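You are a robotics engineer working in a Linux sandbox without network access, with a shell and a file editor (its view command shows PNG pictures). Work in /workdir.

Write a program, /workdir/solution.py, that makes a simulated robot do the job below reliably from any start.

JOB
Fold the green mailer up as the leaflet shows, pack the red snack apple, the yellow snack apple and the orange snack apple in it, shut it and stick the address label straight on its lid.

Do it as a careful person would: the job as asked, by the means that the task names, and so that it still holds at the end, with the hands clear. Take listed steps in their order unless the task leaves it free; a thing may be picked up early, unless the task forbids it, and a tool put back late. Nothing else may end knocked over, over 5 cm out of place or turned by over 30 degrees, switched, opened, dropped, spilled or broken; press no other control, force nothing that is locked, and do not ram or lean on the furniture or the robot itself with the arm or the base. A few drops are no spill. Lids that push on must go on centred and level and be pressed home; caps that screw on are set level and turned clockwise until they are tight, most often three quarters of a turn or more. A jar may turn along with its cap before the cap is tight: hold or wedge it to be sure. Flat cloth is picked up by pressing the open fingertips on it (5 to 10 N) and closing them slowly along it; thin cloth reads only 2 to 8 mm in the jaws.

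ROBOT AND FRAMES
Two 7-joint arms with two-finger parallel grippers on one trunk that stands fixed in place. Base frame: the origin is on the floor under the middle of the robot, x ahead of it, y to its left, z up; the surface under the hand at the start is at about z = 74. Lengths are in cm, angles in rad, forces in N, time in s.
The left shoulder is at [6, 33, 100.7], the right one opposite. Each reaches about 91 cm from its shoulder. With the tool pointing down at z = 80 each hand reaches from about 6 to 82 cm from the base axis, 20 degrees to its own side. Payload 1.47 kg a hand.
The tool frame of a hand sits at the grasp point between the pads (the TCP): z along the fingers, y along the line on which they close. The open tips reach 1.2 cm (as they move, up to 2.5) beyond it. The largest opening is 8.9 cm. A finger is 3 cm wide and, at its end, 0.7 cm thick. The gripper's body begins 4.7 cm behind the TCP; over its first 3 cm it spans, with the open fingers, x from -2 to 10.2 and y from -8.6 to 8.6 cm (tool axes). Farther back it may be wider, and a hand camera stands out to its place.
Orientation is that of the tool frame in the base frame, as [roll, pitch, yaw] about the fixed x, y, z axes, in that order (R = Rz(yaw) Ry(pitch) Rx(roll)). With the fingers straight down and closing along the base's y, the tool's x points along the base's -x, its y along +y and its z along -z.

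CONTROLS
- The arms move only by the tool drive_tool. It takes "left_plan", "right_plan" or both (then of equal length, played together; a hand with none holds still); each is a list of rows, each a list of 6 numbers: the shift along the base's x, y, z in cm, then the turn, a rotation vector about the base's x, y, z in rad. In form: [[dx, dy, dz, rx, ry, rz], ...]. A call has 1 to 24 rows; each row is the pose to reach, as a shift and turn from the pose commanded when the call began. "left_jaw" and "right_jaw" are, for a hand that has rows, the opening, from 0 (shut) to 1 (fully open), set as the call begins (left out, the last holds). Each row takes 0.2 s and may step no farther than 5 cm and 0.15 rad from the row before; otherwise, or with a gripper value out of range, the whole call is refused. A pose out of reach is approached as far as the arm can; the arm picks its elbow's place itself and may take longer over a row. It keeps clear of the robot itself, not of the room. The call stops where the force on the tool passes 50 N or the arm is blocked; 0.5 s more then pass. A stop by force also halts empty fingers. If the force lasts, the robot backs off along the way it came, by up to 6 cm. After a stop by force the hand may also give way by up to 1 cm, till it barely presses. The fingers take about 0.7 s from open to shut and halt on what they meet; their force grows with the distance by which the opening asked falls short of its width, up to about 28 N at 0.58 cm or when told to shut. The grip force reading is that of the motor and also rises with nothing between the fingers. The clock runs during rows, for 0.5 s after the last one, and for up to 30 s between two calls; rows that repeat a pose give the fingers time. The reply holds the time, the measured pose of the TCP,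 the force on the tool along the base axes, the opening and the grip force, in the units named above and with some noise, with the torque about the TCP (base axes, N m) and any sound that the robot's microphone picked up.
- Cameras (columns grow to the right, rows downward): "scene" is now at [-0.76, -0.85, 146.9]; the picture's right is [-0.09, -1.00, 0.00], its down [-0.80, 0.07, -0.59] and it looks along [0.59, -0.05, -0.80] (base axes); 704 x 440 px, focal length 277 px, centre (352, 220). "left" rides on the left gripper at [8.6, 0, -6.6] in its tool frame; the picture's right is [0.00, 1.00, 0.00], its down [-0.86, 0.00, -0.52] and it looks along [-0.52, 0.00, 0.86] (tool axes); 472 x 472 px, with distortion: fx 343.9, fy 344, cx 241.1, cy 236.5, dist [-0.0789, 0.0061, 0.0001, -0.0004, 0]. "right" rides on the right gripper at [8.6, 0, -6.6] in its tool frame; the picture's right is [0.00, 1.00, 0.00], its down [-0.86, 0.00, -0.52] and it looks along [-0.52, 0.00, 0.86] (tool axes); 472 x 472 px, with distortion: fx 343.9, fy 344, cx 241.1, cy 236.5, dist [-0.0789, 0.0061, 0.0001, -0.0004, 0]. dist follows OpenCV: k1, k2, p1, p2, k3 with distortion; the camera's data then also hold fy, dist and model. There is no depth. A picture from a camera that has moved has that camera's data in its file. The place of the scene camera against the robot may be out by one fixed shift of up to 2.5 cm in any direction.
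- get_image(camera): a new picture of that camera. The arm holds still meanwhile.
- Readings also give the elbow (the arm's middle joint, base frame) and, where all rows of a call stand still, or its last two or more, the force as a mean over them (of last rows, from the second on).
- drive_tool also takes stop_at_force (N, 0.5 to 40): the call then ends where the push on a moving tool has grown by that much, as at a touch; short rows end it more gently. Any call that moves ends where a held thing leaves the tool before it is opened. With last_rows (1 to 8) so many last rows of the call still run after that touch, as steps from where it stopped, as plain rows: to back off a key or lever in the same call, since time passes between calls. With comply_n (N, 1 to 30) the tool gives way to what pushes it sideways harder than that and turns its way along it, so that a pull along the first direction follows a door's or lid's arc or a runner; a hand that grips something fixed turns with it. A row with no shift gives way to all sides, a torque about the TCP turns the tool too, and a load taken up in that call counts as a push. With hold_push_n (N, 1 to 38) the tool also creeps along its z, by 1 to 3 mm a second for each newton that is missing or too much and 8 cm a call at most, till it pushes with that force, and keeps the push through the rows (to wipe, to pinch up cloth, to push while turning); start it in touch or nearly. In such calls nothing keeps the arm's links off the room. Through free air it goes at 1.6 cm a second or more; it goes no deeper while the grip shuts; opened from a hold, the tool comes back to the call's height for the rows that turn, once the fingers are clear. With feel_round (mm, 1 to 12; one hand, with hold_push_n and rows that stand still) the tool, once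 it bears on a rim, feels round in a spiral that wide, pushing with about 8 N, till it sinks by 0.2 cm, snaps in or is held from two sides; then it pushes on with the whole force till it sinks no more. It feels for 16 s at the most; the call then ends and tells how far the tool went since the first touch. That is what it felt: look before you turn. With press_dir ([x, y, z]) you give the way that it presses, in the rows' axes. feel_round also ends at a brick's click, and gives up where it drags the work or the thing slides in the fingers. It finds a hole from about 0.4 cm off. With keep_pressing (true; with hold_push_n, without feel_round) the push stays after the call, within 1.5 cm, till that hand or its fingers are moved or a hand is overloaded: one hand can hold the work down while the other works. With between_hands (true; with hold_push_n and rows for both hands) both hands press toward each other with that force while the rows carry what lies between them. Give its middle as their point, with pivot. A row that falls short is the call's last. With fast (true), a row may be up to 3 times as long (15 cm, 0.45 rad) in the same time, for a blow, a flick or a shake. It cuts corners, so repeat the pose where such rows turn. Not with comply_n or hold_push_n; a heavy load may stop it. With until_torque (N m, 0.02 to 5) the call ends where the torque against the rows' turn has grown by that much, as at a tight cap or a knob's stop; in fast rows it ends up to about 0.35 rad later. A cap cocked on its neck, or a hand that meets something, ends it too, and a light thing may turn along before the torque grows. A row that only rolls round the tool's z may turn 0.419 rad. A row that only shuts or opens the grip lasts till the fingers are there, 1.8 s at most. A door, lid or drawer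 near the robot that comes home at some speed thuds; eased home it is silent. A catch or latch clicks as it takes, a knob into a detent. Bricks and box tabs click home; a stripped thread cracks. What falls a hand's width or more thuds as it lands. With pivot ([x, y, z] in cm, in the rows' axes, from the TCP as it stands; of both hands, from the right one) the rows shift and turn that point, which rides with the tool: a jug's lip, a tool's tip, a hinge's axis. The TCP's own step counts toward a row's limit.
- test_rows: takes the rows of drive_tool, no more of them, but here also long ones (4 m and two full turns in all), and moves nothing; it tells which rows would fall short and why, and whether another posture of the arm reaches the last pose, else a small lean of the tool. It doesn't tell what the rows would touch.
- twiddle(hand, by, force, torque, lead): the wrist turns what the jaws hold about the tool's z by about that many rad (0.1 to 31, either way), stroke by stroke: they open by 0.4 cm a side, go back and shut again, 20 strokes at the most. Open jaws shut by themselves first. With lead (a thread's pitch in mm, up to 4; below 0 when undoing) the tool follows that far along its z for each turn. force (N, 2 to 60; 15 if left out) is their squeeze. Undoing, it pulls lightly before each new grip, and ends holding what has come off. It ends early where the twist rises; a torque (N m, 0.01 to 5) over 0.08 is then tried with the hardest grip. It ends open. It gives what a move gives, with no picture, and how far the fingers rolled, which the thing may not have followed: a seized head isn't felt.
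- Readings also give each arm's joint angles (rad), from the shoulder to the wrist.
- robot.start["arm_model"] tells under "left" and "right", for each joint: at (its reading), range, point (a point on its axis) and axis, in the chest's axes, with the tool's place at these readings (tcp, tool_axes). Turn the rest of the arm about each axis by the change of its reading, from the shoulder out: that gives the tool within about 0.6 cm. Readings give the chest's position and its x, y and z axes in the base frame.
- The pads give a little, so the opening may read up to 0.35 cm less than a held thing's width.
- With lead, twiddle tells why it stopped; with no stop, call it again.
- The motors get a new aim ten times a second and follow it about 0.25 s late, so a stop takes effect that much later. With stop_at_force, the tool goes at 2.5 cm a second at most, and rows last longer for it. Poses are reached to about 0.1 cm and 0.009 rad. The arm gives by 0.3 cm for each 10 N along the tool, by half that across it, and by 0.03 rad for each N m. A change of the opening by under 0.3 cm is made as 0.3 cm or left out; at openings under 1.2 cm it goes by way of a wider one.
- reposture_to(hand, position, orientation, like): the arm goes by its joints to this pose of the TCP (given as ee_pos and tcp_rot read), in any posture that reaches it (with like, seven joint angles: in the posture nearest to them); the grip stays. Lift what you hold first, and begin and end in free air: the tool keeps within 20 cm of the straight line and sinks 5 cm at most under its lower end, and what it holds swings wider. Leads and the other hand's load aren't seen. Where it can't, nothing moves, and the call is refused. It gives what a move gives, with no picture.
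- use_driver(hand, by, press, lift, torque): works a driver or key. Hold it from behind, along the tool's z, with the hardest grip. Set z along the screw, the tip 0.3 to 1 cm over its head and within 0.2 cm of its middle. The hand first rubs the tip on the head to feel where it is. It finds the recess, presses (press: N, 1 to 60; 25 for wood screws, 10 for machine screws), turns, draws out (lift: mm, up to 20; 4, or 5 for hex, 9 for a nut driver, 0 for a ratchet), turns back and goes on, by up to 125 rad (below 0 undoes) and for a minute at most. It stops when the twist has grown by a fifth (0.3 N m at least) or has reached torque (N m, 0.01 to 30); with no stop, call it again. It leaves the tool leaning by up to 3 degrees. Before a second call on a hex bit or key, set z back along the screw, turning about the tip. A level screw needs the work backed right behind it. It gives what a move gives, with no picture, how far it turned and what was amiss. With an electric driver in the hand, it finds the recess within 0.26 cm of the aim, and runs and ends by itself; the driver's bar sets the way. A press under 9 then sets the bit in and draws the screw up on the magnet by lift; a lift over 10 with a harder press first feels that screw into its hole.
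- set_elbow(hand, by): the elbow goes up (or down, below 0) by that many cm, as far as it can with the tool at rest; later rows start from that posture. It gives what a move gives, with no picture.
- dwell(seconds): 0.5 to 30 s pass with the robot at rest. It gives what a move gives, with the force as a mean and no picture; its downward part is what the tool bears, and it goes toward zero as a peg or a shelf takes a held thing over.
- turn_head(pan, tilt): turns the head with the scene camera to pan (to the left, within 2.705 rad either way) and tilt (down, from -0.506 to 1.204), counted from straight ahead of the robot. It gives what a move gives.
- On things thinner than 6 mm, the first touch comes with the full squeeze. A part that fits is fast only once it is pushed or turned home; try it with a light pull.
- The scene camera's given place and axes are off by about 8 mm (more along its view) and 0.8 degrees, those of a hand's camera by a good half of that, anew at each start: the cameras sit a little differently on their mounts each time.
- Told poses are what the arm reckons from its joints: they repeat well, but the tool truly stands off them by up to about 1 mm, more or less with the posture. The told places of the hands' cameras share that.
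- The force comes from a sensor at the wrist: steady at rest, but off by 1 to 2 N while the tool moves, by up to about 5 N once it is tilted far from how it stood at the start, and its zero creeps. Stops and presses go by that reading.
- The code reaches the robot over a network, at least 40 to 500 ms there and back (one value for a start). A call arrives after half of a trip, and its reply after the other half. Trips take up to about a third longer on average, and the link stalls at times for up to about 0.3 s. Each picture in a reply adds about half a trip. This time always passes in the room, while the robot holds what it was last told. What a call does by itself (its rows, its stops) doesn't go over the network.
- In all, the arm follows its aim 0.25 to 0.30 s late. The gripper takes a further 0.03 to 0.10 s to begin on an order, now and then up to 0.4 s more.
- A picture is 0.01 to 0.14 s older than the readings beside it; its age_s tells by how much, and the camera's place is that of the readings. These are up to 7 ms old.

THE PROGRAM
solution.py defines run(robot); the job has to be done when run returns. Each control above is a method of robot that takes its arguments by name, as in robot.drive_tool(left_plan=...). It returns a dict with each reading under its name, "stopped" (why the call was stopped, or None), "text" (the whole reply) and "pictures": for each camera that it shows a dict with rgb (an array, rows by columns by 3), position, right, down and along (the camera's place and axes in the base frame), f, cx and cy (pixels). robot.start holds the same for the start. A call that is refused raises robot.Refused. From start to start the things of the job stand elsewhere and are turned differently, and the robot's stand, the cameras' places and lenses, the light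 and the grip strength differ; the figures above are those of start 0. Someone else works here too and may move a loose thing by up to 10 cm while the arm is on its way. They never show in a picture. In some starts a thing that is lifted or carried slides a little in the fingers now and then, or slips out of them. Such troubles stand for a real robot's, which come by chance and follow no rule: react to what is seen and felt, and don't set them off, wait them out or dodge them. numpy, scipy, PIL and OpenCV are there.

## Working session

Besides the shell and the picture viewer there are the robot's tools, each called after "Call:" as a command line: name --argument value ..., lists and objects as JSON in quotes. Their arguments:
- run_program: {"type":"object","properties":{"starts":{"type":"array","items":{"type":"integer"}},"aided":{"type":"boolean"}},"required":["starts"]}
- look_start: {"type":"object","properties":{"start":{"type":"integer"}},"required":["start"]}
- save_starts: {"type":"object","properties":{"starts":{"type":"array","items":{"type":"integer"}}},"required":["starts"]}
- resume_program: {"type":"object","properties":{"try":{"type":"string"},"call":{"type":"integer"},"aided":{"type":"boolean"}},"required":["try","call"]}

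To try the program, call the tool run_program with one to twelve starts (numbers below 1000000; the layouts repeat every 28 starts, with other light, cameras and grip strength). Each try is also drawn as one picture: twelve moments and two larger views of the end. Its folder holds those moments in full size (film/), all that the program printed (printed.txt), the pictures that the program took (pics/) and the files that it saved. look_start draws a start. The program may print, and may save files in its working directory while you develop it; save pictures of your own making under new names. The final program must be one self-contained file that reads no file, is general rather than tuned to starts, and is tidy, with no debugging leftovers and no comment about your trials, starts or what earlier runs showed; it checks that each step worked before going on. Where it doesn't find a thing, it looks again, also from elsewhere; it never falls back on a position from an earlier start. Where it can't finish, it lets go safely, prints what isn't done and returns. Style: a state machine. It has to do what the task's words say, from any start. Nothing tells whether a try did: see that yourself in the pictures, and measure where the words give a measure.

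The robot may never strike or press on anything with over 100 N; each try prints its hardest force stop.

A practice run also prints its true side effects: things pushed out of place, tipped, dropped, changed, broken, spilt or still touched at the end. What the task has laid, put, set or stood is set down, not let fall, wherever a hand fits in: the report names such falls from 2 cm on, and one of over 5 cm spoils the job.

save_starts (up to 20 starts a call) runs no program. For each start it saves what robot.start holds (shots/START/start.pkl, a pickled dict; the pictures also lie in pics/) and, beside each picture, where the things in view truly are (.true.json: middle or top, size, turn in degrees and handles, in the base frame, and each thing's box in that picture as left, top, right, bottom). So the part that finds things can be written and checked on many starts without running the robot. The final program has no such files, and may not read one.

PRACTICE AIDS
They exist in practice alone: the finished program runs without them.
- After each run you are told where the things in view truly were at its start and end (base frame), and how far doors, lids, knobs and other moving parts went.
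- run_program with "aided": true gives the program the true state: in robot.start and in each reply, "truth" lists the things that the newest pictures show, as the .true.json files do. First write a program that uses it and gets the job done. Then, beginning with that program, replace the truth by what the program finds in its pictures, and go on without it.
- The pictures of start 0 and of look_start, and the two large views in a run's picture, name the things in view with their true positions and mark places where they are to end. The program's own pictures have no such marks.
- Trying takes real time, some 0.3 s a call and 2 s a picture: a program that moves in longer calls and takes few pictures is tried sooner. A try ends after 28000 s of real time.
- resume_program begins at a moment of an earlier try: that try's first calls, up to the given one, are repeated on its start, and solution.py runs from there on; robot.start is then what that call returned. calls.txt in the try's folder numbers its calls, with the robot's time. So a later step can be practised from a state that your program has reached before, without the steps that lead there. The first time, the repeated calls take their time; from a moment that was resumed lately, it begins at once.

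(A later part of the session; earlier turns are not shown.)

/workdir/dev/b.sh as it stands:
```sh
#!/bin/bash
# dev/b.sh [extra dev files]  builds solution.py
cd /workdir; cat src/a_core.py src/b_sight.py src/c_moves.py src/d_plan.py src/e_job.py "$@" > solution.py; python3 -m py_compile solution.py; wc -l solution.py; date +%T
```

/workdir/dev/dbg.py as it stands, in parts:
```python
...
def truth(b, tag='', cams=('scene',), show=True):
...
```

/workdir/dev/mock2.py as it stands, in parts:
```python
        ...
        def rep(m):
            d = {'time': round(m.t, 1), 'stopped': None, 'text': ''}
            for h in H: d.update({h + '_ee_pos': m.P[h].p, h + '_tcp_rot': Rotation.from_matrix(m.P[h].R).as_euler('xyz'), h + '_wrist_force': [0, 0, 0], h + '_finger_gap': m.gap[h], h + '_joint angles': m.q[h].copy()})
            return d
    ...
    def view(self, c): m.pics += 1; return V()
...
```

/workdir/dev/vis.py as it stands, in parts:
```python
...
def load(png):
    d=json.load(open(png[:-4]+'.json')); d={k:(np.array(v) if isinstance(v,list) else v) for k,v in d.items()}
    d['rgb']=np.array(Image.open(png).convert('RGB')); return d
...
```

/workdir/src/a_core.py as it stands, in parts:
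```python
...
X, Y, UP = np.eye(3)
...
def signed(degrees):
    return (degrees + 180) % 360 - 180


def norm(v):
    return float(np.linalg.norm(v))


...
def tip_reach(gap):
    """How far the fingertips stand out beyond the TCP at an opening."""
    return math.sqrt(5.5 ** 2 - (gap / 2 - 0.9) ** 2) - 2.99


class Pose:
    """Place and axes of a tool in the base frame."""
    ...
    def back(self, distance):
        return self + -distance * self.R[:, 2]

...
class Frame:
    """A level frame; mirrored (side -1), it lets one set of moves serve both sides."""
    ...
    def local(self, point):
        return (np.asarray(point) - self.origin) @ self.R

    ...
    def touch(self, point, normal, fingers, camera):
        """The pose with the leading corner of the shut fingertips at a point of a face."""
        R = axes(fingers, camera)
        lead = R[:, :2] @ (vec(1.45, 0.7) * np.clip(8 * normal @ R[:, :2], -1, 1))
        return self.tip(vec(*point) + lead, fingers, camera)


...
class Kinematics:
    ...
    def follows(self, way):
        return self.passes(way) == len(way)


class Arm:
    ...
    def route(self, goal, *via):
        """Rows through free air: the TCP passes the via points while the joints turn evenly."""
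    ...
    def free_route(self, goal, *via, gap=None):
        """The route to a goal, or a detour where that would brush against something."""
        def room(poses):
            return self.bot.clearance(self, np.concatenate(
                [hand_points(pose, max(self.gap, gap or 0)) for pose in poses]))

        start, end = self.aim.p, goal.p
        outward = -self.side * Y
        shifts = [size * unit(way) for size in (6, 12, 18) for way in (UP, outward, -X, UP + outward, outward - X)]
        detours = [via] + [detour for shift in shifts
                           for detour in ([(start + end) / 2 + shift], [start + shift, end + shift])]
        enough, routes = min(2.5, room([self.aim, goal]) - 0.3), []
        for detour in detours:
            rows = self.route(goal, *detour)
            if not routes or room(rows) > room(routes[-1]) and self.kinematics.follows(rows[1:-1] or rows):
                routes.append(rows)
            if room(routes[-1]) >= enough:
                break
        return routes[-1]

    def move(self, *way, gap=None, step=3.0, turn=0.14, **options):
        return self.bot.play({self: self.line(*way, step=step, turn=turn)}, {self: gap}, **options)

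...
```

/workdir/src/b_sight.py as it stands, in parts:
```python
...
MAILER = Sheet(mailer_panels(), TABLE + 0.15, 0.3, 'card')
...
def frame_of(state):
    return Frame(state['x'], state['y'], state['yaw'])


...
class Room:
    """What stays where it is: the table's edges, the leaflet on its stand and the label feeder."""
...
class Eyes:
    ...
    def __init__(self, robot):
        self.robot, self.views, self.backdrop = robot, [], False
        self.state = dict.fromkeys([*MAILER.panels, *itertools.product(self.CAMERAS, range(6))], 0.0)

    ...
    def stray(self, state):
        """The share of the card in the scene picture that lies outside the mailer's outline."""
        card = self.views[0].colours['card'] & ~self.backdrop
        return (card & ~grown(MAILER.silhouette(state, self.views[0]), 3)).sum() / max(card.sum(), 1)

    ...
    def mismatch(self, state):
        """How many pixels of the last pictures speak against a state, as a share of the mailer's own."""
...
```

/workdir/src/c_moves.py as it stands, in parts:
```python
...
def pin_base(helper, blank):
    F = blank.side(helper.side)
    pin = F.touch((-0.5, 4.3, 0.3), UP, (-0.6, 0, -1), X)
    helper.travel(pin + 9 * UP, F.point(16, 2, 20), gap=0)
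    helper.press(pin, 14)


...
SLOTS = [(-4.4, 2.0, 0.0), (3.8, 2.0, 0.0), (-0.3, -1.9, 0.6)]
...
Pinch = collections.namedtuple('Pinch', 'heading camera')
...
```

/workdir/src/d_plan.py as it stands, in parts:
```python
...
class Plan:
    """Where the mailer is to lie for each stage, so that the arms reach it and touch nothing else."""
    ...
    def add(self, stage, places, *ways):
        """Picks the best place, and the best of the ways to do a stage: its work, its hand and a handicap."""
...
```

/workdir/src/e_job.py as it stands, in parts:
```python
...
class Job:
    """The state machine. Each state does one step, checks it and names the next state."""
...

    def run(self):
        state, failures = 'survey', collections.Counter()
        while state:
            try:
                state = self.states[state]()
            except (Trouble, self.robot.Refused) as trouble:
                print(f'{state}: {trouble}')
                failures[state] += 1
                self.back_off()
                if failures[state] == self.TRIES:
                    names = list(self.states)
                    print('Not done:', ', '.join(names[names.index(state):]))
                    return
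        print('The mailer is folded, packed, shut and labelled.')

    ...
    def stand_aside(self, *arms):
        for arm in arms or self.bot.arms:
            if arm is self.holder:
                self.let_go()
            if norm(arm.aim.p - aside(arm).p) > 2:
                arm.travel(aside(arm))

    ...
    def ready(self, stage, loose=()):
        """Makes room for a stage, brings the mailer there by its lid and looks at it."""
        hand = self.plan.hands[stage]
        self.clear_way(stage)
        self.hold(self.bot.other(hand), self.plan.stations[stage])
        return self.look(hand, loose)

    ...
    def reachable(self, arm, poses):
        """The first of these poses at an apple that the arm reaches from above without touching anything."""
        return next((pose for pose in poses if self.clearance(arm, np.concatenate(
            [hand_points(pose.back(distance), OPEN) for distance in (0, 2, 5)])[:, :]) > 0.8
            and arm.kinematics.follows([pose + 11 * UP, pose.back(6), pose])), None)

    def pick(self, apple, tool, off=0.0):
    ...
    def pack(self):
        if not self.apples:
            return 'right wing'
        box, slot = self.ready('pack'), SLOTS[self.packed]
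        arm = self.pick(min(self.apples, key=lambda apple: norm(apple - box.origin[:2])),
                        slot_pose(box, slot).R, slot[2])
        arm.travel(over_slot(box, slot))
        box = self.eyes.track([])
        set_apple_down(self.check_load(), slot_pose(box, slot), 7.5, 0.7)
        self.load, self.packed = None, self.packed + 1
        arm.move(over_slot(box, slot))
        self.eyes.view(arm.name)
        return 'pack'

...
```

```bash
cd /workdir; cat dev/mock2.py; echo ------; cat dev/dbg.py; echo ------; head -c 600 dev/model.py; echo; echo -----; cat dev/see.py; echo ----; cat dev/mont.py; cat dev/p1.py; cat dev/p2.py; cat dev/rooms.py; ls dev runs
```

```text
# whole-job kinematic mock: python3 dev/mock2.py [-v] starts...
import sys, time, pickle, traceback, collections; sys.path.insert(0, 'dev')
import rooms, numpy as np
from scipy.spatial.transform import Rotation
np.set_printoptions(precision=1, suppress=True, linewidth=170)
SRC = ''.join(open(f'src/{n}.py').read() for n in ('a_core', 'b_sight', 'c_moves', 'd_plan', 'e_job'))
VERB = '-v' in sys.argv
def one(s):
    S = {}; exec(compile(SRC, 'sol', 'exec'), S)
    Pose, spin, tb, hp, apart = S['Pose'], S['spin'], S['turn_between'], S['hand_points'], S['apart']
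    room, T = rooms.make(S, s); st = pickle.load(open(f'shots/{s}/start.pkl', 'rb')); H = ('left', 'right')
    apples = [np.array(a[:2]) for a in T['A']]; warns = collections.OrderedDict(); times = collections.OrderedDict()
    class Mock:
        class Refused(Exception): pass
        def __init__(m):
            m.start = st; m.K = {h: S['Kinematics'](st['arm_model'][h], np.array(st['chest position'])) for h in H}
            m.P = {h: Pose(st[h + '_ee_pos'], Rotation.from_euler('xyz', st[h + '_tcp_rot']).as_matrix()) for h in H}
            m.q = {h: np.array(st[h + '_joint angles']) for h in H}; m.gap = {h: 8.89 for h in H}; m.t = 0; m.n = 0; m.pics = 0; m.held = {}
        def rep(m):
            d = {'time': round(m.t, 1), 'stopped': None, 'text': ''}
            for h in H: d.update({h + '_ee_pos': m.P[h].p, h + '_tcp_rot': Rotation.from_matrix(m.P[h].R).as_euler('xyz'), h + '_wrist_force': [0, 0, 0], h + '_finger_gap': m.gap[h], h + '_joint angles': m.q[h].copy()})
            return d
        def dwell(m, seconds): return m.rep()
        def drive_tool(m, **kw):
            m.n += 1; P0 = dict(m.P); names = [f.name for f in traceback.extract_stack() if f.filename == 'sol']
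            where = '/'.join(n for n in names if n not in ('run', 'play', 'move', '<lambda>', 'grip', 'approach', 'ready', 'together'))
            if 'bear' in names: return m.rep()
            n = max(len(kw.get(h + '_plan', [])) for h in H); assert n <= 24
            def warn(k, v): 
                key = (where, k); warns[key] = min(warns.get(key, 99), v)
            for h in H:
                if h + '_jaw' in kw:
                    g = kw[h + '_jaw'] * 8.89
                    if g == 0:
                        if 'take_apple' in names:
                            i = int(np.argmin([np.linalg.norm(a - m.P[h].p[:2]) for a in apples])); m.held[h] = m.P[h].R.T @ (np.r_[apples.pop(i), 76.65] - m.P[h].p); g = 5.2
                        elif 'grip_lid' in names: g = .3
                        elif 'grip_wing' in names: g = .69
                        elif 'latch_side' in names: g = .93
                    elif h in m.held:
                        a = (m.P[h].p + m.P[h].R @ m.held.pop(h))[:2]
                        if 'park' in names: apples.append(a); print('     parked', a) if VERB else 0; m.parks = getattr(m, 'parks', 0) + 1
                    m.gap[h] = g
            for i in range(n):
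                for h in H:
                    if h + '_plan' not in kw: continue
                    r = np.array(kw[h + '_plan'][i]); p = Pose(P0[h].p + r[:3], spin(r[3:]) @ P0[h].R)
                    assert np.linalg.norm(p.p - m.P[h].p) <= 5.0001 and np.linalg.norm(tb(m.P[h].R, p.R)) <= .15001, ('row too long', where, i)
                    m.P[h] = p; q, e = m.K[h].refine(p, m.q[h], 5); m.q[h] = q
                    if e > .02: warn(h[0] + ' IK', -e)
                    if q[5] < .1: warn(h[0] + ' J6', q[5])
                    if abs(q[6]) > 2.98: warn(h[0] + ' J7', -abs(q[6]))
                    if abs(q[4]) > 2.9: warn(h[0] + ' J5', -abs(q[4]))
                    pts = hp(p, m.gap[h])
                    c = room.clearance(pts)
                    if c < .8 and 'peel_label' not in names: warn(h[0] + ' room', c)
                    if 'travel' in names and job.room:
                        c = apart(pts, S['MAILER'].surface(job.eyes.state))
                        if c < 1.8: warn(h[0] + ' mailer', c)
                    if apples and 'take_apple' not in names and 'set_apple_down' not in names and 'park' != names[-3]:
                        c = apart(pts, [(*a, 76.65) for a in apples]) - 2.65
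                        if c < .7: warn(h[0] + ' apple', c)
                    low = pts[pts[:, 0] > room.edge(0) - .5]
                    if len(low) and low[:, 2].min() < 73.6: warn(h[0] + ' table', low[:, 2].min() - 74)
                c = apart(*(hp(m.P[h], m.gap[h]) for h in H))
                if c < 4: warn('hands', c)
                seg = {h: (lambda c: np.r_[np.linspace(c[3], c[4], 8), np.linspace(c[4], c[6], 4), np.linspace(c[6], m.P[h].back(8).p, 4)])(m.K[h].chain(m.q[h])[1]) for h in H}
                c = apart(*seg.values())
                if c < 14: warn('arms', c)
            dt = .2 * n * (2 if 'stop_at_force' in kw else 1) + .8; m.t += dt; times[names[2] if names[2] != '<lambda>' else names[3]] = times.get(names[2] if names[2] != '<lambda>' else names[3], 0) + dt
            return m.rep()
    m = Mock(); E = S['Eyes']
    class V: pass
    def view(self, c): m.pics += 1; return V()
    def track(self, arms, loose=(), shapes=({},)): m.pics += 1 + len(arms); self.state = {**self.state, **shapes[0]}; return self.box
    E.view, E.track, E.calibrate = view, track, lambda self, v: None
    S['spot_blank'] = lambda v, st: dict(zip(('x', 'y', 'yaw'), T['green mailer']))
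    S['spot_label'] = lambda v, st: dict(zip(('x', 'y', 'yaw'), T['address label']))
    S['spot_apples'] = lambda v, st: [a.copy() for a in apples]
    S['Room'] = lambda *a: room; S['LABEL'].fit = lambda st, *a: (st, 99)
    job = S['Job'](m); t = time.time(); job.TRIES = 1; job.back_off = lambda: None
    job.run()
    print(f'== {s}: sim {m.t:.0f}s calls {m.n} pics {m.pics} parks {getattr(m,"parks",0)} cpu {time.time()-t:.0f}s', {k: round(v) for k, v in times.items()} if VERB else '')
    for (w, k), v in warns.items(): print(f'     {w}: {k} {v:.2f}')
for s in sys.argv[1:]:
    if s != '-v': one(int(s))
------
# ---- dev helpers (not part of the final program)
np.set_printoptions(precision=2, suppress=True, linewidth=170)
class Dev:
    def __init__(s, robot):
        s.r = robot; s.start = dict(robot.start); s.start.setdefault('arm_model', MODEL); s.Refused = robot.Refused; s.n = 0
    def __getattr__(s, name):
        f = getattr(s.r, name)
        def call(**kw):
            rep = f(**kw); s.n += 1
            for l in rep['text'].split('\n'):
                if any(w in l.lower() for w in ('sound', 'click', 'out of reach', 'thud')): print('  !!', l[:200])
            if rep.get('stopped') and 'stop_at_force' not in kw: print('  STOP', rep['stopped'][:120])
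            return rep
        return call
SHORT = lambda n: n[13:].replace('right ', 'R').replace('left ', 'L').replace(' wall', '').replace('wall ', '').replace(' ear', 'E').replace('lid wing', 'wing')
def truth(b, tag='', cams=('scene',), show=True):
    d = {}
    for c in cams:
        for t in b.robot.get_image(camera=c).get('truth', []):
            if 'now' in t: d[SHORT(t['name'])] = t['now']
            if t['name'] == 'green mailer': d['M'] = (*t['centre'], t['yaw'], t['tilt'])
            if t['name'] == 'snack apple': d.setdefault('A', []).append(t['centre'])
            if t['name'] == 'address label': d['L'] = (*t['centre'], t['yaw'], t['tilt'])
    if show: print('ANG', tag, d.get('M'), ' '.join(f'{k}={v:.0f}' for k, v in sorted(d.items()) if k not in 'MAL' and abs(v) > 0.9))
    return d
def true_frame(b, tag='', cams=('scene',), default=None):
    m = truth(b, tag, cams).get('M'); return Frame(m[0], m[1], m[3]) if m else default
def say(tag, F, *arms):
    print(f"{tag} t={arms[0].bot.reply['time']}", *[f"{a.name[0]}: tip={F.local(a.tip)} F={np.round(a.force @ F.R, 1)} g={a.gap}" for a in arms])
------
MODEL={'left': {'at': [0.48433, -0.04451, 0.06877, 1.93574, 0.00367, 1.25035, -2.5871], 'range': [[-3.05433, 3.05433], [-2.02458, 2.05949], [-3.05433, 3.05433], [-0.05236, 3.15905], [-3.05433, 3.05433], [-1.65806, 3.10669], [-3.05433, 3.05433]], 'point': [[6.0, 33.0, 0.0], [6.0, 33.0, 0.0], [4.85, 33.61, 29.27], [9.31, 30.85, 29.5], [39.05, 12.5, 26.07], [39.05, 12.5, 26.07], [45.52, 8.51, 16.37]], 'axis': [[0.0, 0.0, -1.0], [0.4657, 0.885, 0.0], [0.0394, -0.0207, -0.999], [0.5254, 0.8509, 0.0031], [-0.808, 0.4978, 0.3151], [0.5244, 0.8515, -0.0005], [0.0003, 0.0004, 1.0]], 'slides': [False, F
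-----
import sys, json, time, glob; sys.path.insert(0, 'dev')
import vis
from PIL import Image
exec(open('src/a_core.py').read() + open('src/b_sight.py').read())
np.set_printoptions(precision=2, suppress=True, linewidth=170)
CAMS = ('scene', 'left', 'right')
M0 = {(c, i): 0.0 for c in CAMS for i in range(6)}
def V(png): return View(png[:-4].split('_')[-1], vis.load(png))
def things(s):
    T = {}
    for k in CAMS:
        for t in json.load(open(f'shots/{s}/pics/000_{k}.true.json'))['things']:
            if t['name'] == 'snack apple': T.setdefault('A', set()).add(tuple(t['centre']))
            elif 'centre' in t: T[t['name']] = (*t['centre'][:2], t.get('yaw'))
    return T
def classes(v):
    im = np.zeros((*v.shape, 3), np.uint8)
    for k, c in (('card', (0, 200, 0)), ('pale', (255, 255, 255)), ('dark', (0, 0, 200)), ('fruit', (255, 0, 0))): im[v.colours[k]] = c
    return im
def overlay(png, sheet, state, bg='pale', k=1):
    v = V(png); im = cv2.resize(vis.load(png)['rgb'], None, fx=k, fy=k, interpolation=cv2.INTER_CUBIC)
    for (R, sh), c in zip(sheet.frames(state), sheet.corners):
        cv2.polylines(im, [((v.project(c @ R.T + sh, state) + .5) * k * 8 - 4).round().astype(np.int32)], True, (255, 255, 0), 1, cv2.LINE_AA, 3)
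    for p in sheet.edges(state, v, bg, 3)[2]: cv2.circle(im, tuple(((p + .5) * k).astype(int).tolist()), 1, (255, 0, 255), -1)
    return im
def show(ims, cols, size=None):
    h = max(i.shape[0] for i in ims); w = max(i.shape[1] for i in ims)
    ims = [np.pad(i, ((0, h - i.shape[0]), (0, w - i.shape[1]), (0, 0))) for i in ims]; ims += [ims[0] * 0] * (-len(ims) % cols)
    im = np.vstack([np.hstack(ims[i:i + cols]) for i in range(0, len(ims), cols)])
    if size: im = cv2.resize(im, None, fx=size, fy=size, interpolation=cv2.INTER_AREA)
    Image.fromarray(im).save('dev/m.png')
----
import sys
from PIL import Image,ImageDraw
# mont.py out cols scale files...
out,cols,sc=sys.argv[1],int(sys.argv[2]),float(sys.argv[3])
fs=sys.argv[4:]
ims=[Image.open(f).convert('RGB') for f in fs]
ims=[i.resize((int(i.width*sc),int(i.height*sc)),Image.LANCZOS) for i in ims]
w=max(i.width for i in ims);h=max(i.height for i in ims)
W=Image.new('RGB',(w*cols,h*((len(ims)+cols-1)//cols)))
for k,i in enumerate(ims):
    ImageDraw.Draw(i).text((3,3),fs[k].split('/')[-1],fill=(255,255,0))
    W.paste(i,(w*(k%cols),h*(k//cols)))
W.save(out)
import sys, time, pickle; sys.path.insert(0, 'dev')
import rooms, numpy as np
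S = {}; exec(''.join(open(f'src/{n}.py').read() for n in ('a_core', 'b_sight', 'c_moves', 'd_plan')), S)
class R: pass
for s in map(int, sys.argv[1:]):
    r = R(); r.start = pickle.load(open(f'shots/{s}/start.pkl', 'rb'))
    bot = S['Bot'](r, None); room, T = rooms.make(S, s); t = time.time()
    try: p = S['Plan'].__new__(S['Plan']); p.__init__(bot, room); p.strokes = p.slide(S['Frame'](*T['green mailer'])); err = ''
    except S['Trouble'] as e: err = str(e)
    print(s, f'{time.time()-t:.0f}s edge {room.edge(0):.0f} leaf {room.top:.0f} feeder', T['address label'], err, p.pinch(room.feeder))
    print('   ', ' '.join(f"{k.replace('right ','R').replace('left ','L')}{p.hands[k].name[0] if 'wall' in k else ''}({b.x:.0f},{b.y:.0f}{'' if b.yaw==-90 else ','+str(b.yaw)})" for k, b in p.stations.items()))
    for f, fr in getattr(p, 'strokes', []): print('      ', [(x.arm.name[0], x.notch, x.side, x.camera) for x in f], len(fr), f'-> ({fr[-1].x:.0f},{fr[-1].y:.0f},{fr[-1].yaw:.0f})')
import sys, time, pickle; sys.path.insert(0, 'dev')
import rooms, numpy as np
np.set_printoptions(precision=2, suppress=True, linewidth=170)
exec(''.join(open(f'src/{n}.py').read() for n in ('a_core', 'b_sight', 'c_moves', 'd_plan')))
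class R: pass
r = R(); r.start = pickle.load(open(f'shots/7/start.pkl', 'rb')); bot = Bot(r, None)
def why(work, hand, box):
    reh = Rehearsal(work, hand, bot.other(hand), {}); out = []
    for a in reh.arms:
        for k, way in enumerate(a.ways):
            way = [p.turned(TABLE * UP, box.R) + vec(box.x, box.y, 0) for p in way]
            q = a.kinematics.posture(way[0]); nm = 'R' if a.side > 0 else 'L'
            if q is None: out.append(f'{nm}{k}:none'); continue
            Q = []
            for s, e in zip(way[:1] + way, way):
                for p in s.steps_to(e, 6, .25): q, err = a.kinematics.refine(p, q, 4); Q.append(np.r_[q, err])
            Q = np.array(Q); bad = []
            if Q[:, 7].max() > .01: bad.append(f'e{Q[:,7].max():.2f}')
            if Q[:, 3].max() > 2.95 or Q[:, 3].min() < .5: bad.append(f'J4 {Q[:,3].min():.2f}..{Q[:,3].max():.2f}')
            if Q[:, 5].min() < .15: bad.append(f'J6 {Q[:,5].min():.2f}')
            if np.abs(Q[:, 4]).max() > 2.92: bad.append(f'J5 {np.abs(Q[:,4]).max():.2f}')
            if np.abs(Q[:, 6]).max() > 2.92: bad.append(f'J7 {np.abs(Q[:,6]).max():.2f}')
            if bad: out.append(f'{nm}{k}[{a.kinematics.passes(way)}/{len(way)}]:' + ','.join(bad))
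    return ' '.join(out) or 'ok'
if __name__ == '__main__':
  for x in (35, 40, 45, 50):
    for y in (4, 0, -6, -12, -20):
        print(x, y, '| backR', why(back_wall_work, bot.right, Frame(x, y, -90)), '| frontL', why(front_wall_work, bot.left, Frame(x, y, -90)), '| frontR', why(front_wall_work, bot.right, Frame(x, y, -90)))
# synthetic rooms for the offline mock: from dev/rooms.pkl with the hand-polluted ones mended
import pickle, numpy as np, cv2
RAW = pickle.load(open('/workdir/dev/rooms.pkl', 'rb'))
EDGE = {14: 32, 24: 27}; RIGHT = {14: -75, 17: -70, 18: -75, 24: -65}
def make(S, s):
    Room = S['Room']; line, right, mask, T = RAW[s]
    r = Room.__new__(Room); edge = EDGE.get(s, round(line[1]))
    r.line = np.array([0, edge - 0.1]); r.right = RIGHT.get(s, right); r.feeder = S['Frame'](*T['address label'])
    P = Room.POINTS
    ys = P[0, :, 1][mask[(P[:, 0, 0] > edge + 46) & (P[:, 0, 0] < edge + 50)].any(axis=0)]
    top = min(ys.max() if len(ys) else -15, -5)
    leaflet = ((P[..., 0] > edge + 41) & (P[..., 1] < top) & (P[..., 1] > top - 42)).astype(np.uint8)
    o, i = (cv2.distanceTransform(m, cv2.DIST_L2, 5) for m in (1 - leaflet, leaflet))
    r.to_leaflet = Room.CELL * (o - i) + Room.BLUR; r.top = top
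    return r, T
dev:
a.png
b.sh
col.py
dbg.py
e1.py
e10.py
e11.py
e12.py
e2.py
e3.py
e4.py
e5.py
e6.py
e7.py
e8.py
e9.py
feas.py
geo.py
lab.py
last.sh
lib.py
lib2.py
m.png
mock.py
mock2.py
model.py
mont.py
ops.py
ops2.py
ops3.py
ops4.py
ops5.py
p1.py
p2.py
p3.py
p4.py
p5.py
r.py
r1.py
rooms.pkl
rooms.py
see.py
summ.py
t1.py
t10.py
t11.py
t2.py
t3.py
t4.py
t5.py
t6.py
t7.py
t8.py
t9.py
top.py
vis.py

runs:
003_start0
004_start7
005_start7
006_start7
007_start7
008_start7
009_start7
010_start7
011_start7
012_start7
013_start7
014_start7
015_start7
016_start7
017_start7
018_start19
018_start27
018_start7
019_start7
020_start7
021_start7
022_start7
023_start7
024_start7
025_start7
026_start7
027_start7
028_start7
029_start7
030_start7
031_start7
032_start7
033_start7
034_start7
035_start7
036_start7
037_start7
038_start7
039_start23
039_start27
039_start4
039_start7
040_start23
040_start27
040_start7
041_start9
042_start23
042_start27
042_start7
043_start7
044_start7
045_start12
045_start18
045_start26
045_start7
```

```bash
cd /workdir; head -12 runs/045_start7/calls.txt; ls runs/045_start7 runs/045_start7/pics | head -30; cat dev/last.sh; cat dev/summ.py; python3 - <<'E'
import json
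d=json.load(open('shots/7/pics/000_scene.true.json'))
for t in d['things']: print(str(t)[:330])
E
```

```text
1 3.4 s drive_tool
2 3.6 s get_image
3 7.6 s drive_tool
4 7.8 s get_image
5 12.4 s drive_tool
6 12.6 s get_image
7 16.7 s drive_tool
8 16.9 s get_image
9 22.7 s drive_tool
10 26.5 s drive_tool
11 26.8 s get_image
12 31.3 s drive_tool
runs/045_start7:
calls.txt
film
film.png
pics
printed.txt
solution.py

runs/045_start7/pics:
000_left.json
000_left.png
000_right.json
000_right.png
000_scene.json
000_scene.png
002_scene.json
002_scene.png
004_left.json
004_left.png
007_left.json
007_left.png
009_left.json
009_left.png
013_right.json
013_right.png
016_right.json
016_right.png
018_right.json
018_right.png
#!/bin/bash
# last.sh [cols scale] : montage of the last run's own pictures
cd /workdir; d=$(ls -d runs/* | tail -1); date +%T; echo $d
python3 dev/mont.py dev/m.png ${1:-4} ${2:-0.8} $(ls $d/pics/*.png | grep -v 000_ | tail -${3:-12})
import json,pickle,numpy as np
for s in range(28):
    T={}
    ap=[]
    for c in ('scene','left','right'):
        d=json.load(open(f'shots/{s}/pics/000_{c}.true.json'))
        for t in d['things']:
            if t['name']=='snack apple':
                if t['centre'] not in [a['centre'] for a in ap]: ap.append(t)
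            else: T[t['name']]=t
    st=pickle.load(open(f'shots/{s}/start.pkl','rb'))
    m=T.get('green mailer'); l=T.get('address label')
    print(s,'M',m and (m['centre'],m['size'],m['yaw']),'L',l and (l['centre'],l['size'],l['yaw'],l['tilt']))
    print('    A',[(a['centre'],a['size'][:3]) for a in ap], [k for k in T if 'mailer' not in k and 'label' not in k])
    print('    hands',st['left_ee_pos'],st['right_ee_pos'],st['head pan, tilt'],st['chest position'])
{'name': 'green mailer', 'centre': [48.4, 3.6, 74.1], 'size': [20.6, 11.8, 0.3], 'yaw': -105.0, 'tilt': 0, 'foot_top_z': [74.0, 74.3], 'box': [316, 217, 387, 263]}
{'name': 'snack apple', 'centre': [48.2, -34.5, 76.5], 'size': [5.2, 5.2, 5.0], 'yaw': -3.0, 'tilt': 0, 'foot_top_z': [74.0, 79.0], 'box': [464, 233, 482, 251]}
{'name': 'green mailer inside', 'top': [48.8, 3.5, 74.3], 'size': [16.2, 9.1], 'yaw': -105.0}
{'name': 'snack apple', 'centre': [62.7, -37.9, 76.6], 'size': [5.3, 5.5, 5.2], 'yaw': -105.0, 'tilt': 0, 'foot_top_z': [74.0, 79.2], 'box': [467, 200, 484, 216]}
{'name': 'snack apple', 'centre': [61.9, -20.2, 76.6], 'size': [5.3, 5.6, 5.3], 'yaw': -143.0, 'tilt': 0, 'foot_top_z': [74.0, 79.3], 'box': [415, 199, 432, 215]}
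{'name': 'address label', 'centre': [60.8, 35.2, 81.5], 'size': [10.0, 10.0, 0.0], 'yaw': -94.0, 'tilt': 0, 'foot_top_z': [81.4, 81.6], 'box': [244, 179, 282, 203]}
{'name': 'green mailer front wall', 'centre': [39.4, 6.0, 74.1], 'moves': 'turns', 'axis': [0.26, 0.96, 0.0], 'pivot': [42.7, 5.1, 74.1], 'now': 0.0, 'shut_open': [90.0, 0.0], 'box': [308, 244, 376, 282]}
{'name': 'green mailer left front ear', 'centre': [42.8, 18.2, 74.1], 'handles': [[43.8, 20.1, 74.1]], 'moves': 'turns', 'axis': [0.96, -0.26, 0.0], 'pivot': [41.9, 15.7, 74.1], 'now': -0.0, 'shut_open': [90.0, 0.0], 'box': [294, 240, 316, 261]}
{'name': 'green mailer left outer wall', 'centre': [52.0, 16.9, 74.1], 'moves': 'turns', 'axis': [0.96, -0.26, 0.0], 'pivot': [51.1, 13.5, 74.1], 'now': -0.0, 'shut_open': [90.0, 0.0], 'box': [296, 211, 330, 244]}
{'name': 'green mailer back wall', 'centre': [57.4, 1.1, 74.1], 'moves': 'turns', 'axis': [-0.26, -0.96, 0.0], 'pivot': [54.1, 2.0, 74.1], 'now': -0.0, 'shut_open': [90.0, 0.0], 'box': [331, 203, 391, 233]}
{'name': 'green mailer left wall top', 'centre': [53.0, 20.5, 74.1], 'moves': 'turns', 'axis': [0.96, -0.26, 0.0], 'pivot': [52.9, 20.2, 74.1], 'now': 0.0, 'shut_open': [90.0, 0.0], 'box': [296, 212, 312, 237]}
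{'name': 'green mailer left back ear', 'centre': [60.6, 13.3, 74.1], 'handles': [[60.8, 15.4, 74.1]], 'moves': 'turns', 'axis': [0.96, -0.26, 0.0], 'pivot': [60.1, 10.7, 74.1], 'now': 0.0, 'shut_open': [90.0, 0.0], 'box': [318, 202, 338, 216]}
{'name': 'green mailer right inner wall', 'centre': [42.8, -17.0, 74.1], 'handles': [[42.1, -19.5, 74.1]], 'moves': 'turns', 'axis': [-0.96, 0.26, 0.0], 'pivot': [43.7, -13.7, 74.1], 'now': 0.0, 'shut_open': [90.0, 0.0], 'box': [401, 240, 430, 275]}
{'name': 'green mailer right front ear', 'centre': [36.2, -6.2, 74.1], 'handles': [[36.0, -8.3, 74.1]], 'moves': 'turns', 'axis': [-0.96, 0.26, 0.0], 'pivot': [36.7, -3.6, 74.1], 'now': -0.0, 'shut_open': [90.0, 0.0], 'box': [370, 263, 393, 284]}
{'name': 'green mailer left inner wall', 'centre': [54.0, 24.1, 74.1], 'handles': [[54.7, 26.7, 74.1]], 'moves': 'turns', 'axis': [0.96, -0.26, 0.0], 'pivot': [53.1, 20.8, 74.1], 'now': 0.0, 'shut_open': [90.0, 0.0], 'box': [278, 208, 310, 236]}
{'name': 'green mailer right outer wall', 'centre': [44.8, -9.7, 74.1], 'moves': 'turns', 'axis': [-0.96, 0.26, 0.0], 'pivot': [45.7, -6.4, 74.1], 'now': -0.0, 'shut_open': [90.0, 0.0], 'box': [377, 233, 408, 270]}
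```

```bash
cd /workdir; python3 - <<'E'
import re
p='src/c_moves.py'; s=open(p).read()
s=s.replace("pin = F.touch((-0.5, 4.3, 0.3), UP, (-0.6, 0, -1), X)","pin = F.touch((0, 4.3, 0.3), UP, (-0.8, 0, -1), X)")
open(p,'w').write(s)
p='src/a_core.py'; s=open(p).read()
old=s[s.index("        enough, routes = min(2.5"):s.index("    def move(self, *way, gap=None, step=3.0")]
new='''        enough, routes = min(2.5, room([self.aim, goal]) - 0.3), []
        for detour in detours:
            rows = self.route(goal, *detour)
            routes.append((min(room(rows), enough) - 20 * (not self.kinematics.follows(rows[1:-1] or rows)), rows))
            if routes[-1][0] >= enough:
                break
        return max(routes, key=lambda route: route[0])[1]

'''
s=s.replace(old,new); open(p,'w').write(s)
p='src/e_job.py'; s=open(p).read()
s=s.replace("for distance in (0, 2, 5)])[:, :]) > 0.8","for distance in (0, 2, 5)])) > 0.8")
old=s[s.index("        box, slot = self.ready('pack'), SLOTS"):s.index("        arm = self.pick(min(self.apples, key=lambda apple: norm(apple - box")]
new='''        if not self.packed:
            self.ready('pack')
            self.stand_aside(self.left)
        box, slot = self.eyes.box, SLOTS[self.packed]
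'''
s=s.replace(old,new); open(p,'w').write(s)
E
cat > dev/log.py <<'E'


# ---- dev logger (not part of the final program)
import pickle, traceback, time, base64, zlib
np.set_printoptions(precision=2, suppress=True, linewidth=200)
SHORT = lambda n: n[13:].replace('right ', 'R').replace('left ', 'L').replace(' wall', '').replace('wall ', '').replace(' ear', 'E').replace('lid wing', 'wing').replace(' flap', '')
def KEY(k): return k if isinstance(k, str) else ('R' if k[1] > 0 else 'L') + k[0].replace(' ear', 'E')
LOG = open('log.txt', 'w', buffering=1)
def log(*a): print(*a, file=LOG)
SNAP = None
class Dev:
    def __init__(s, robot):
        s.r = robot; s.start = dict(robot.start); s.Refused = robot.Refused; s.n = 0; s.job = None; s.truth = {}; s.t = 0; s.pics = []
        if SNAP: s.start['arm_model'] = SNAP['model']; s.n = SNAP['call']
    def __getattr__(s, name):
        f = getattr(s.r, name)
        def call(**kw):
            names = [x.name for x in traceback.extract_stack() if x.name not in ('<module>', 'run', 'play', 'move', '<lambda>', 'call', 'wrapped', 'together', 'traced', '<listcomp>')]
            where = '/'.join(names[-3:])
            try: rep = f(**kw)
            except s.Refused as e: log('  REFUSED', where, str(e)[:200]); raise
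            s.n += 1; s.t = rep.get('time', s.t)
            for t in rep.get('truth', []) if rep.get('pictures') else []:
                if 'now' in t: s.truth[SHORT(t['name'])] = t['now']
                if t['name'] == 'green mailer': s.truth['M'] = (*t['centre'], t['yaw'], t['tilt'])
                if t['name'] == 'snack apple': s.truth.setdefault('A', set()).add(tuple(t['centre']))
                if t['name'] == 'address label': s.truth['L'] = (*t['centre'], t['yaw'], t['tilt'])
            if name == 'get_image':
                p = rep['pictures'][kw['camera']]; s.pics.append((s.n, kw['camera'], int(np.asarray(p['rgb']).astype(np.int64).sum())))
                log(f'  {s.n} {s.t:.0f}s pic {kw["camera"]} {where}'); return rep
            F = s.job.eyes.box if s.job and 'x' in s.job.eyes.state else Frame(0, 0, 0); out = []
            for h in ('left', 'right'):
                if h + '_plan' in kw or np.linalg.norm(rep[h + '_wrist_force']) > 4:
                    P = Pose(rep[h + '_ee_pos'], Rotation.from_euler('xyz', rep[h + '_tcp_rot']).as_matrix()); g = rep[h + '_finger_gap']
                    out.append(f"{h[0].upper() if h + '_plan' in kw else h[0]} {F.local(P.back(-tip_reach(g)).p)} F{np.round(np.array(rep[h + '_wrist_force']) @ F.R).astype(int)} g{g}")
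            heard = rep['text'].partition('heard:')[2].split('\n')[0]
            log(f'  {s.n} {s.t:.0f}s {where if name == "drive_tool" else name}', *out, *(['STOP', rep['stopped'][:90]] if rep.get('stopped') else []), *(['HEARD', heard] if heard else []))
            return rep
        return call
def instrument(job, dev):
    tracks = []
    def traced(name):
        f = getattr(job.eyes, name)
        def g(*a, **kw):
            before = dict(job.eyes.state); t0 = time.process_time()
            if name != 'calibrate': dev.truth = {}
            try: return f(*a, **kw)
            finally:
                st, T = job.eyes.state, dev.truth; M = T.get('M')
                hinges = ' '.join(f"{KEY(k)}={st[k]:.0f}" + (f"/{T[KEY(k)]:.0f}" if KEY(k) in T else '') for k in MAILER.panels if abs(st[k]) > 1.5 or abs(T.get(KEY(k), 0)) > 1.5)
                err = f"err {frame_of(st).local(M[:3]).round(2)} {signed(M[3] - st['yaw']):.1f} tilt {M[4]}" if M else ''
                mm = f'mm {job.eyes.mismatch(st):.3f} stray {job.eyes.stray(st):.3f}' if job.eyes.views else ''
                log(f"SEE {dev.n} ({st['x']:.2f},{st['y']:.2f},{st['yaw']:.1f}) {err} {mm} cpu {time.process_time() - t0:.1f} | {hinges}", *([sorted(T['A'])] if 'A' in T and job.packed else []))
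                tracks.append(dict(call=dev.n, before=before, after=dict(st), truth=dict(T), args=[x for x in a[1:]], pics=dev.pics[-len(job.eyes.views):] if name != 'calibrate' else list(dev.pics)))
                pickle.dump(tracks, open('tracks.pkl', 'wb'))
        setattr(job.eyes, name, g)
    traced('track'); traced('calibrate')
    def wrap(name, f):
        def wrapped():
            log(f'== {name} call {dev.n} t={dev.t:.0f} apples {[a.round(1).tolist() for a in job.apples]}')
            if job.plan:
                fr = lambda b: (b.x, b.y, b.yaw)
                snap = dict(state=name, call=dev.n, model=dev.start['arm_model'], eyes=dict(job.eyes.state), backdrop=np.packbits(job.eyes.backdrop), shape=job.eyes.backdrop.shape,
                            room={**{k: v for k, v in vars(job.room).items() if k not in ('feeder', 'to_leaflet')}}, leaflet=np.packbits(job.room.to_leaflet < Room.BLUR), feeder=fr(job.room.feeder),
                            holder=job.holder and job.holder.name, hold_at=job.hold_at and (fr(job.hold_at[0]), *job.hold_at[1:]), apples=job.apples, packed=job.packed, pinch=job.pinch and tuple(job.pinch),
                            aims={a.name: (a.aim.p, a.aim.R) for a in job.bot.arms})
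                open(f'snap_{dev.n:03d}_{name.replace(" ", "_")}.txt', 'w').write(base64.b64encode(zlib.compress(pickle.dumps(snap, 4))).decode())
            if name in STOP_AT: return None
            try: nxt = f()
            except (Trouble, dev.Refused) as e: log('TROUBLE', name, e); raise
            if name == 'survey': log('PLAN edge', job.room.line, 'right', job.room.right, 'feeder', vars(job.room.feeder)['origin'], job.room.feeder.yaw, dev.truth.get('L'), sorted(dev.truth.get('A', [])), {k: (job.plan.hands[k].name[0], round(b.x), b.y, b.yaw) for k, b in job.plan.stations.items()})
            return nxt
        return wrapped
    job.states = {k: wrap(k, f) for k, f in job.states.items()}
STOP_AT = ()
DEV_TRIES = None
def run(robot):
    dev = Dev(robot); job = dev.job = Job(dev); instrument(job, dev)
    if DEV_TRIES: job.TRIES = DEV_TRIES
    if SNAP:
        S = SNAP; job.eyes.state = {**job.eyes.state, **S['eyes']}; job.eyes.backdrop = np.unpackbits(S['backdrop'])[:S['shape'][0] * S['shape'][1]].reshape(S['shape']) > 0
        r = job.room = Room.__new__(Room); vars(r).update(S['room']); r.feeder = Frame(*S['feeder']); sh = Room.POINTS.shape[:2]
        m = np.unpackbits(S['leaflet'])[:sh[0] * sh[1]].reshape(sh); r.to_leaflet = Room.CELL * (cv2.distanceTransform(1 - m, cv2.DIST_L2, 5) - cv2.distanceTransform(m, cv2.DIST_L2, 5)) + Room.BLUR
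        job.plan = Plan(job.bot, r); job.holder = S['holder'] and getattr(job, S['holder']); job.hold_at = S['hold_at'] and (Frame(*S['hold_at'][0]), *S['hold_at'][1:])
        job.apples, job.packed, job.pinch = S['apples'], S['packed'], S['pinch'] and Pinch(*S['pinch'])
        for a in job.bot.arms: a.aim = Pose(*S['aims'][a.name])
    try: job.run(*([SNAP['state']] if SNAP else []))
    except Exception: log(traceback.format_exc()); raise
    finally:
        for c in ('scene',): job.eyes.view(c)
        log('END', dev.n, dev.t)
E
cat > dev/res.sh <<'E'
#!/bin/bash
# dev/res.sh snapfile [python line] : builds a solution that resumes from that snapshot
cd /workdir; echo "SNAP = pickle.loads(zlib.decompress(base64.b64decode('$(cat $1)')))" > dev/r.py; echo "$2" >> dev/r.py; dev/b.sh dev/log.py dev/r.py
E
chmod +x dev/res.sh
sed -i "s/    def run(self):\n        state, failures = 'survey'/X/" src/e_job.py
python3 - <<'E'
p='/workdir/src/e_job.py'; s=open(p).read()
s=s.replace("""    def run(self):
        state, failures = 'survey', collections.Counter()""","""    def run(self, state='survey'):
        failures = collections.Counter()""")
open(p,'w').write(s)
E
(python3 dev/mock2.py 0 1 2 3 4 5 6 7 8 9 10 11 12 13 > /tmp/m1.txt 2>&1 &) ; python3 dev/mock2.py 14 15 16 17 18 19 20 21 22 23 24 25 26 27 > /tmp/m2.txt 2>&1; sleep 5; cat /tmp/m1.txt /tmp/m2.txt | cut -c1-150
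```

```text
left side: the right arm fell short
Not done: left side, right side, pack, right wing, left wing, tuck, crease, shut, peel, stick
== 14: sim 322s calls 141 pics 45 parks 1 cpu 11s 
     front_wall/fold_front_wall: hands 2.64
     front_wall/fold_front_wall: arms 13.64
The mailer is folded, packed, shut and labelled.
== 15: sim 783s calls 349 pics 99 parks 2 cpu 16s 
     front_wall/fold_front_wall: hands 2.64
     front_wall/fold_front_wall: arms 13.64
     shut/shut_lid: hands 3.88
     shut/look/lookout/travel/travel: r mailer 1.34
left side: the right arm fell short
Not done: left side, right side, pack, right wing, left wing, tuck, crease, shut, peel, stick
== 16: sim 359s calls 159 pics 48 parks 2 cpu 11s 
     front_wall/fold_front_wall: hands 2.64
     front_wall/fold_front_wall: arms 13.64
left side: the right arm fell short
Not done: left side, right side, pack, right wing, left wing, tuck, crease, shut, peel, stick
== 17: sim 324s calls 142 pics 45 parks 1 cpu 11s 
     front_wall/fold_front_wall: hands 2.64
     front_wall/fold_front_wall: arms 13.64
slide: there is no room to turn the blank
Not done: slide, back wall, front wall, right ears, left ears, left side, right side, pack, right wing, left wing, tuck, crease, shut, peel, stick
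== 18: sim 43s calls 11 pics 7 parks 0 cpu 13s 
The mailer is folded, packed, shut and labelled.
== 19: sim 781s calls 349 pics 99 parks 2 cpu 12s 
     front_wall/fold_front_wall: hands 2.64
     front_wall/fold_front_wall: arms 13.64
     shut/shut_lid: hands 3.88
     shut/look/lookout/travel/travel: r mailer 1.34
     stick/stand_aside/travel/travel: l IK -0.11
The mailer is folded, packed, shut and labelled.
== 20: sim 808s calls 362 pics 100 parks 3 cpu 13s 
     front_wall/fold_front_wall: hands 2.64
     front_wall/fold_front_wall: arms 13.64
     shut/shut_lid: hands 3.88
     shut/look/lookout/travel/travel: r mailer 1.34
     stick/lay_label/travel/travel: l IK -0.24
     stick/stand_aside/travel/travel: l IK -0.11
The mailer is folded, packed, shut and labelled.
== 21: sim 813s calls 363 pics 100 parks 3 cpu 12s 
     front_wall/fold_front_wall: hands 2.64
     front_wall/fold_front_wall: arms 13.64
     shut/shut_lid: hands 3.88
     shut/look/lookout/travel/travel: r mailer 1.34
     stick/stand_aside/travel/travel: l IK -0.11
left side: the right arm fell short
Not done: left side, right side, pack, right wing, left wing, tuck, crease, shut, peel, stick
== 22: sim 379s calls 170 pics 49 parks 3 cpu 8s 
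     front_wall/fold_front_wall: hands 2.64
     front_wall/fold_front_wall: arms 13.64
The mailer is folded, packed, shut and labelled.
== 23: sim 781s calls 349 pics 99 parks 2 cpu 12s 
     front_wall/fold_front_wall: hands 2.64
     front_wall/fold_front_wall: arms 13.64
     shut/shut_lid: hands 3.88
     shut/look/lookout/travel/travel: r mailer 1.34
     stick/stand_aside/travel/travel: l IK -0.11
left side: the right arm fell short
Not done: left side, right side, pack, right wing, left wing, tuck, crease, shut, peel, stick
== 24: sim 359s calls 160 pics 48 parks 2 cpu 8s 
     front_wall/fold_front_wall: hands 2.64
     front_wall/fold_front_wall: arms 13.64
The mailer is folded, packed, shut and labelled.
== 25: sim 805s calls 358 pics 101 parks 2 cpu 13s 
     slide/steer_blank: r room 0.75
     front_wall/fold_front_wall: hands 2.64
     front_wall/fold_front_wall: arms 13.64
     shut/shut_lid: hands 3.88
     shut/look/lookout/travel/travel: r mailer 1.34
     stick/stand_aside/travel/travel: l IK -0.11
The mailer is folded, packed, shut and labelled.
== 26: sim 776s calls 349 pics 99 parks 2 cpu 12s 
     front_wall/fold_front_wall: hands 2.64
     front_wall/fold_front_wall: arms 13.64
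     shut/shut_lid: hands 3.88
     shut/look/lookout/travel/travel: r mailer 1.34
     stick/stand_aside/travel/travel: l IK -0.11
The mailer is folded, packed, shut and labelled.
== 27: sim 803s calls 361 pics 100 parks 3 cpu 12s 
     front_wall/fold_front_wall: hands 2.64
     front_wall/fold_front_wall: arms 13.64
     shut/shut_lid: hands 3.88
     shut/look/lookout/travel/travel: r mailer 1.34
     stick/stand_aside/travel/travel: l IK -0.11
```

```bash
cd /workdir; sleep 20; grep -v "^     \|^The mailer\|^Not" /tmp/m1.txt; grep "^     " /tmp/m1.txt | sed 's/ [-0-9.]*$//' | sort | uniq -c; cat dev/col.py | head -60
```

```text
== 0: sim 807s calls 361 pics 100 parks 3 cpu 16s 
pack: an apple is out of reach
== 1: sim 456s calls 209 pics 57 parks 1 cpu 12s 
== 2: sim 783s calls 350 pics 99 parks 2 cpu 17s 
== 3: sim 828s calls 367 pics 107 parks 2 cpu 17s 
pack: an apple is out of reach
== 4: sim 456s calls 209 pics 58 parks 1 cpu 9s 
== 5: sim 801s calls 360 pics 100 parks 3 cpu 15s 
== 6: sim 817s calls 360 pics 105 parks 2 cpu 13s 
== 7: sim 782s calls 350 pics 99 parks 2 cpu 12s 
== 8: sim 793s calls 358 pics 100 parks 3 cpu 15s 
== 9: sim 805s calls 361 pics 100 parks 3 cpu 11s 
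== 10: sim 817s calls 359 pics 105 parks 2 cpu 14s 
== 11: sim 769s calls 340 pics 98 parks 1 cpu 14s 
== 12: sim 781s calls 348 pics 98 parks 2 cpu 12s 
== 13: sim 780s calls 348 pics 99 parks 2 cpu 13s 
     14      front_wall/fold_front_wall: arms
     14      front_wall/fold_front_wall: hands
     12      shut/look/lookout/travel/travel: r mailer
     12      shut/shut_lid: hands
     10      stick/stand_aside/travel/travel: l IK
exec(open('src/a_core.py').read()); exec(open('dev/model.py').read())
np.set_printoptions(precision=2, suppress=True, linewidth=170)
A=vec
from scipy.spatial import cKDTree
K={h:Kinematics(m,A(0,0,100.7)) for h,m in MODEL.items()}
def boxpts(lo,hi,d=0.5):
    g=[np.linspace(a,b,max(2,int((b-a)/d)+2)) for a,b in zip(lo,hi)]
    P=np.stack(np.meshgrid(*g),-1).reshape(-1,3); on=((P==lo)|(P==hi)).any(1); return P[on]
def prism(poly,hx,d=0.3):
    poly=np.array(poly,float); out=[]
    for a,b in zip(poly,np.roll(poly,-1,0)):
        for t in np.linspace(0,1,int(np.linalg.norm(b-a)/d)+2):
            for x in np.linspace(-hx,hx,9): out.append((x,*(a+(b-a)*t)))
    return np.array(out)
def cyl(r,z0,z1):
    return np.array([(r*math.cos(a),r*math.sin(a),z) for a in np.linspace(0,6.28,40) for z in np.arange(z0,z1+.1,0.7)])
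import functools
@functools.cache
def hand(gap):
    t=tip_reach(gap); g=gap/2; H={}
    for s,n in ((1,'+'),(-1,'-')):
        m=A(1,s,1)
        H['tip'+n]=prism([(g,t),(g+.7,t),(g+1.0,t-2.5),(g,t-2.5)],1.5)*m
        H['fin'+n]=prism([(g,t-2.6),(g+1.0,t-2.6),(g+2.2,t-4.3),(g+3.7,t-5.8),(g+3.7,t-6.9),(g+.4,t-5.2),(g,t-4)],1.6)*m
        H['knu'+n]=prism([(g+3.8,t-5.9),(max(g+4.1,5.5),-7),(max(g+2.5,5.5),-9),(4,-10.2),(1.3,-7.6),(g+.4,t-5)],1.9)*m
    H['body']=np.r_[boxpts((-2,-4.2,-10),(2,4.2,-5.2)),cyl(3.9,-15,-8.5)]
    H['cam']=np.r_[boxpts((6.5,-2.3,-10),(10.2,2.3,-4.7)),boxpts((3,-2,-15),(8,2,-10))]
    H['wrist']=cyl(4.6,-30,-15)
    return H
def panels(a):
    g=lambda k:a.get(k,0); P={}
    def add(n,o,u,v,poly): P[n]=(o,u,v,np.array(poly,np.float32))
    R=lambda x,y0,y1:[(-x,y0),(x,y0),(x,y1),(-x,y1)]
    EAR=[(0,.2),(5.5,.4),(5.5,5),(3.1,6.4),(0,6.6)]
    add('base',A(0,0,.15),X,Y,R(10.33,-5.9,5.9))
    for n,s in (('front',-1),('back',1)):
        t=g(n); o=A(0,s*5.9,.15); d=A(0,s*cos(t),sin(t)); nn=A(0,-s*sin(t),cos(t)); add(n,o,X,d,R(10,0,6.9))
        for m,k in (('L',-1),('R',1)):
            e=g(m+n[0]); add(m+n[0]+'ear',o+k*10*X,k*X*cos(e)+nn*sin(e),d,EAR)
    o=o+6.88*d; t+=g('lid'); d=A(0,cos(t),sin(t)); nn=A(0,-sin(t),cos(t)); add('lid',o,X,d,R(9.2,0,11.49))
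    for m,k in (('L',-1),('R',1)):
        e=g(m+'w'); add(m+'wing',o+k*9.2*X,k*X*cos(e)+nn*sin(e),d,[(0,.2),(2.3,.8),(4.5,2.4),(6,4.9),(6,8.7),(0,10.8)])
    o=o+11.49*d; t+=g('tuck'); add('tuck',o,X,A(0,cos(t),sin(t)),R(8.7,0,6.33))
    for m,k in (('L',-1),('R',1)):
        o=A(k*10.33,0,.15); t=0
        for n,l,w in (('1',6.9,5.95),('2',.68,5.6),('3',6.85,5.5)):
            t+=g(m+n); d=A(k*cos(t),0,sin(t)); add(m+n,o,Y,d,R(w,0,l)); o=o+l*d
    return P
def pdist(pan,Q):
    o,u,v,poly=pan; n=np.cross(u,v); L=(Q-o)@np.column_stack([u,v,n]); p=L[:,:2]
    a=poly; b=np.roll(poly,-1,0); e=b-a; w=p[:,None]-a; t=np.clip((w*e).sum(-1)/(e*e).sum(-1),0,1)
    d=np.linalg.norm(w-t[...,None]*e,axis=-1).min(1); cr=e[:,0]*w[...,1]-e[:,1]*w[...,0]
    d[(cr>=0).all(1)|(cr<=0).all(1)]=0
    return np.hypot(d,L[:,2])-.15
F0=Frame(0,0,0,1,0); FL=Frame(0,0,0,-1,0)
def placed(pose,gap): return {k:v@pose.R.T+pose.p for k,v in hand(gap).items()}
def clear(pose,gap,ang,lim=0.8,other=None,edge=-99):
    H=placed(pose,gap); P=panels(ang); out=[]
    for n,pan in P.items():
        d,k=min((pdist(pan,Q).min(),k) for k,Q in H.items())
```

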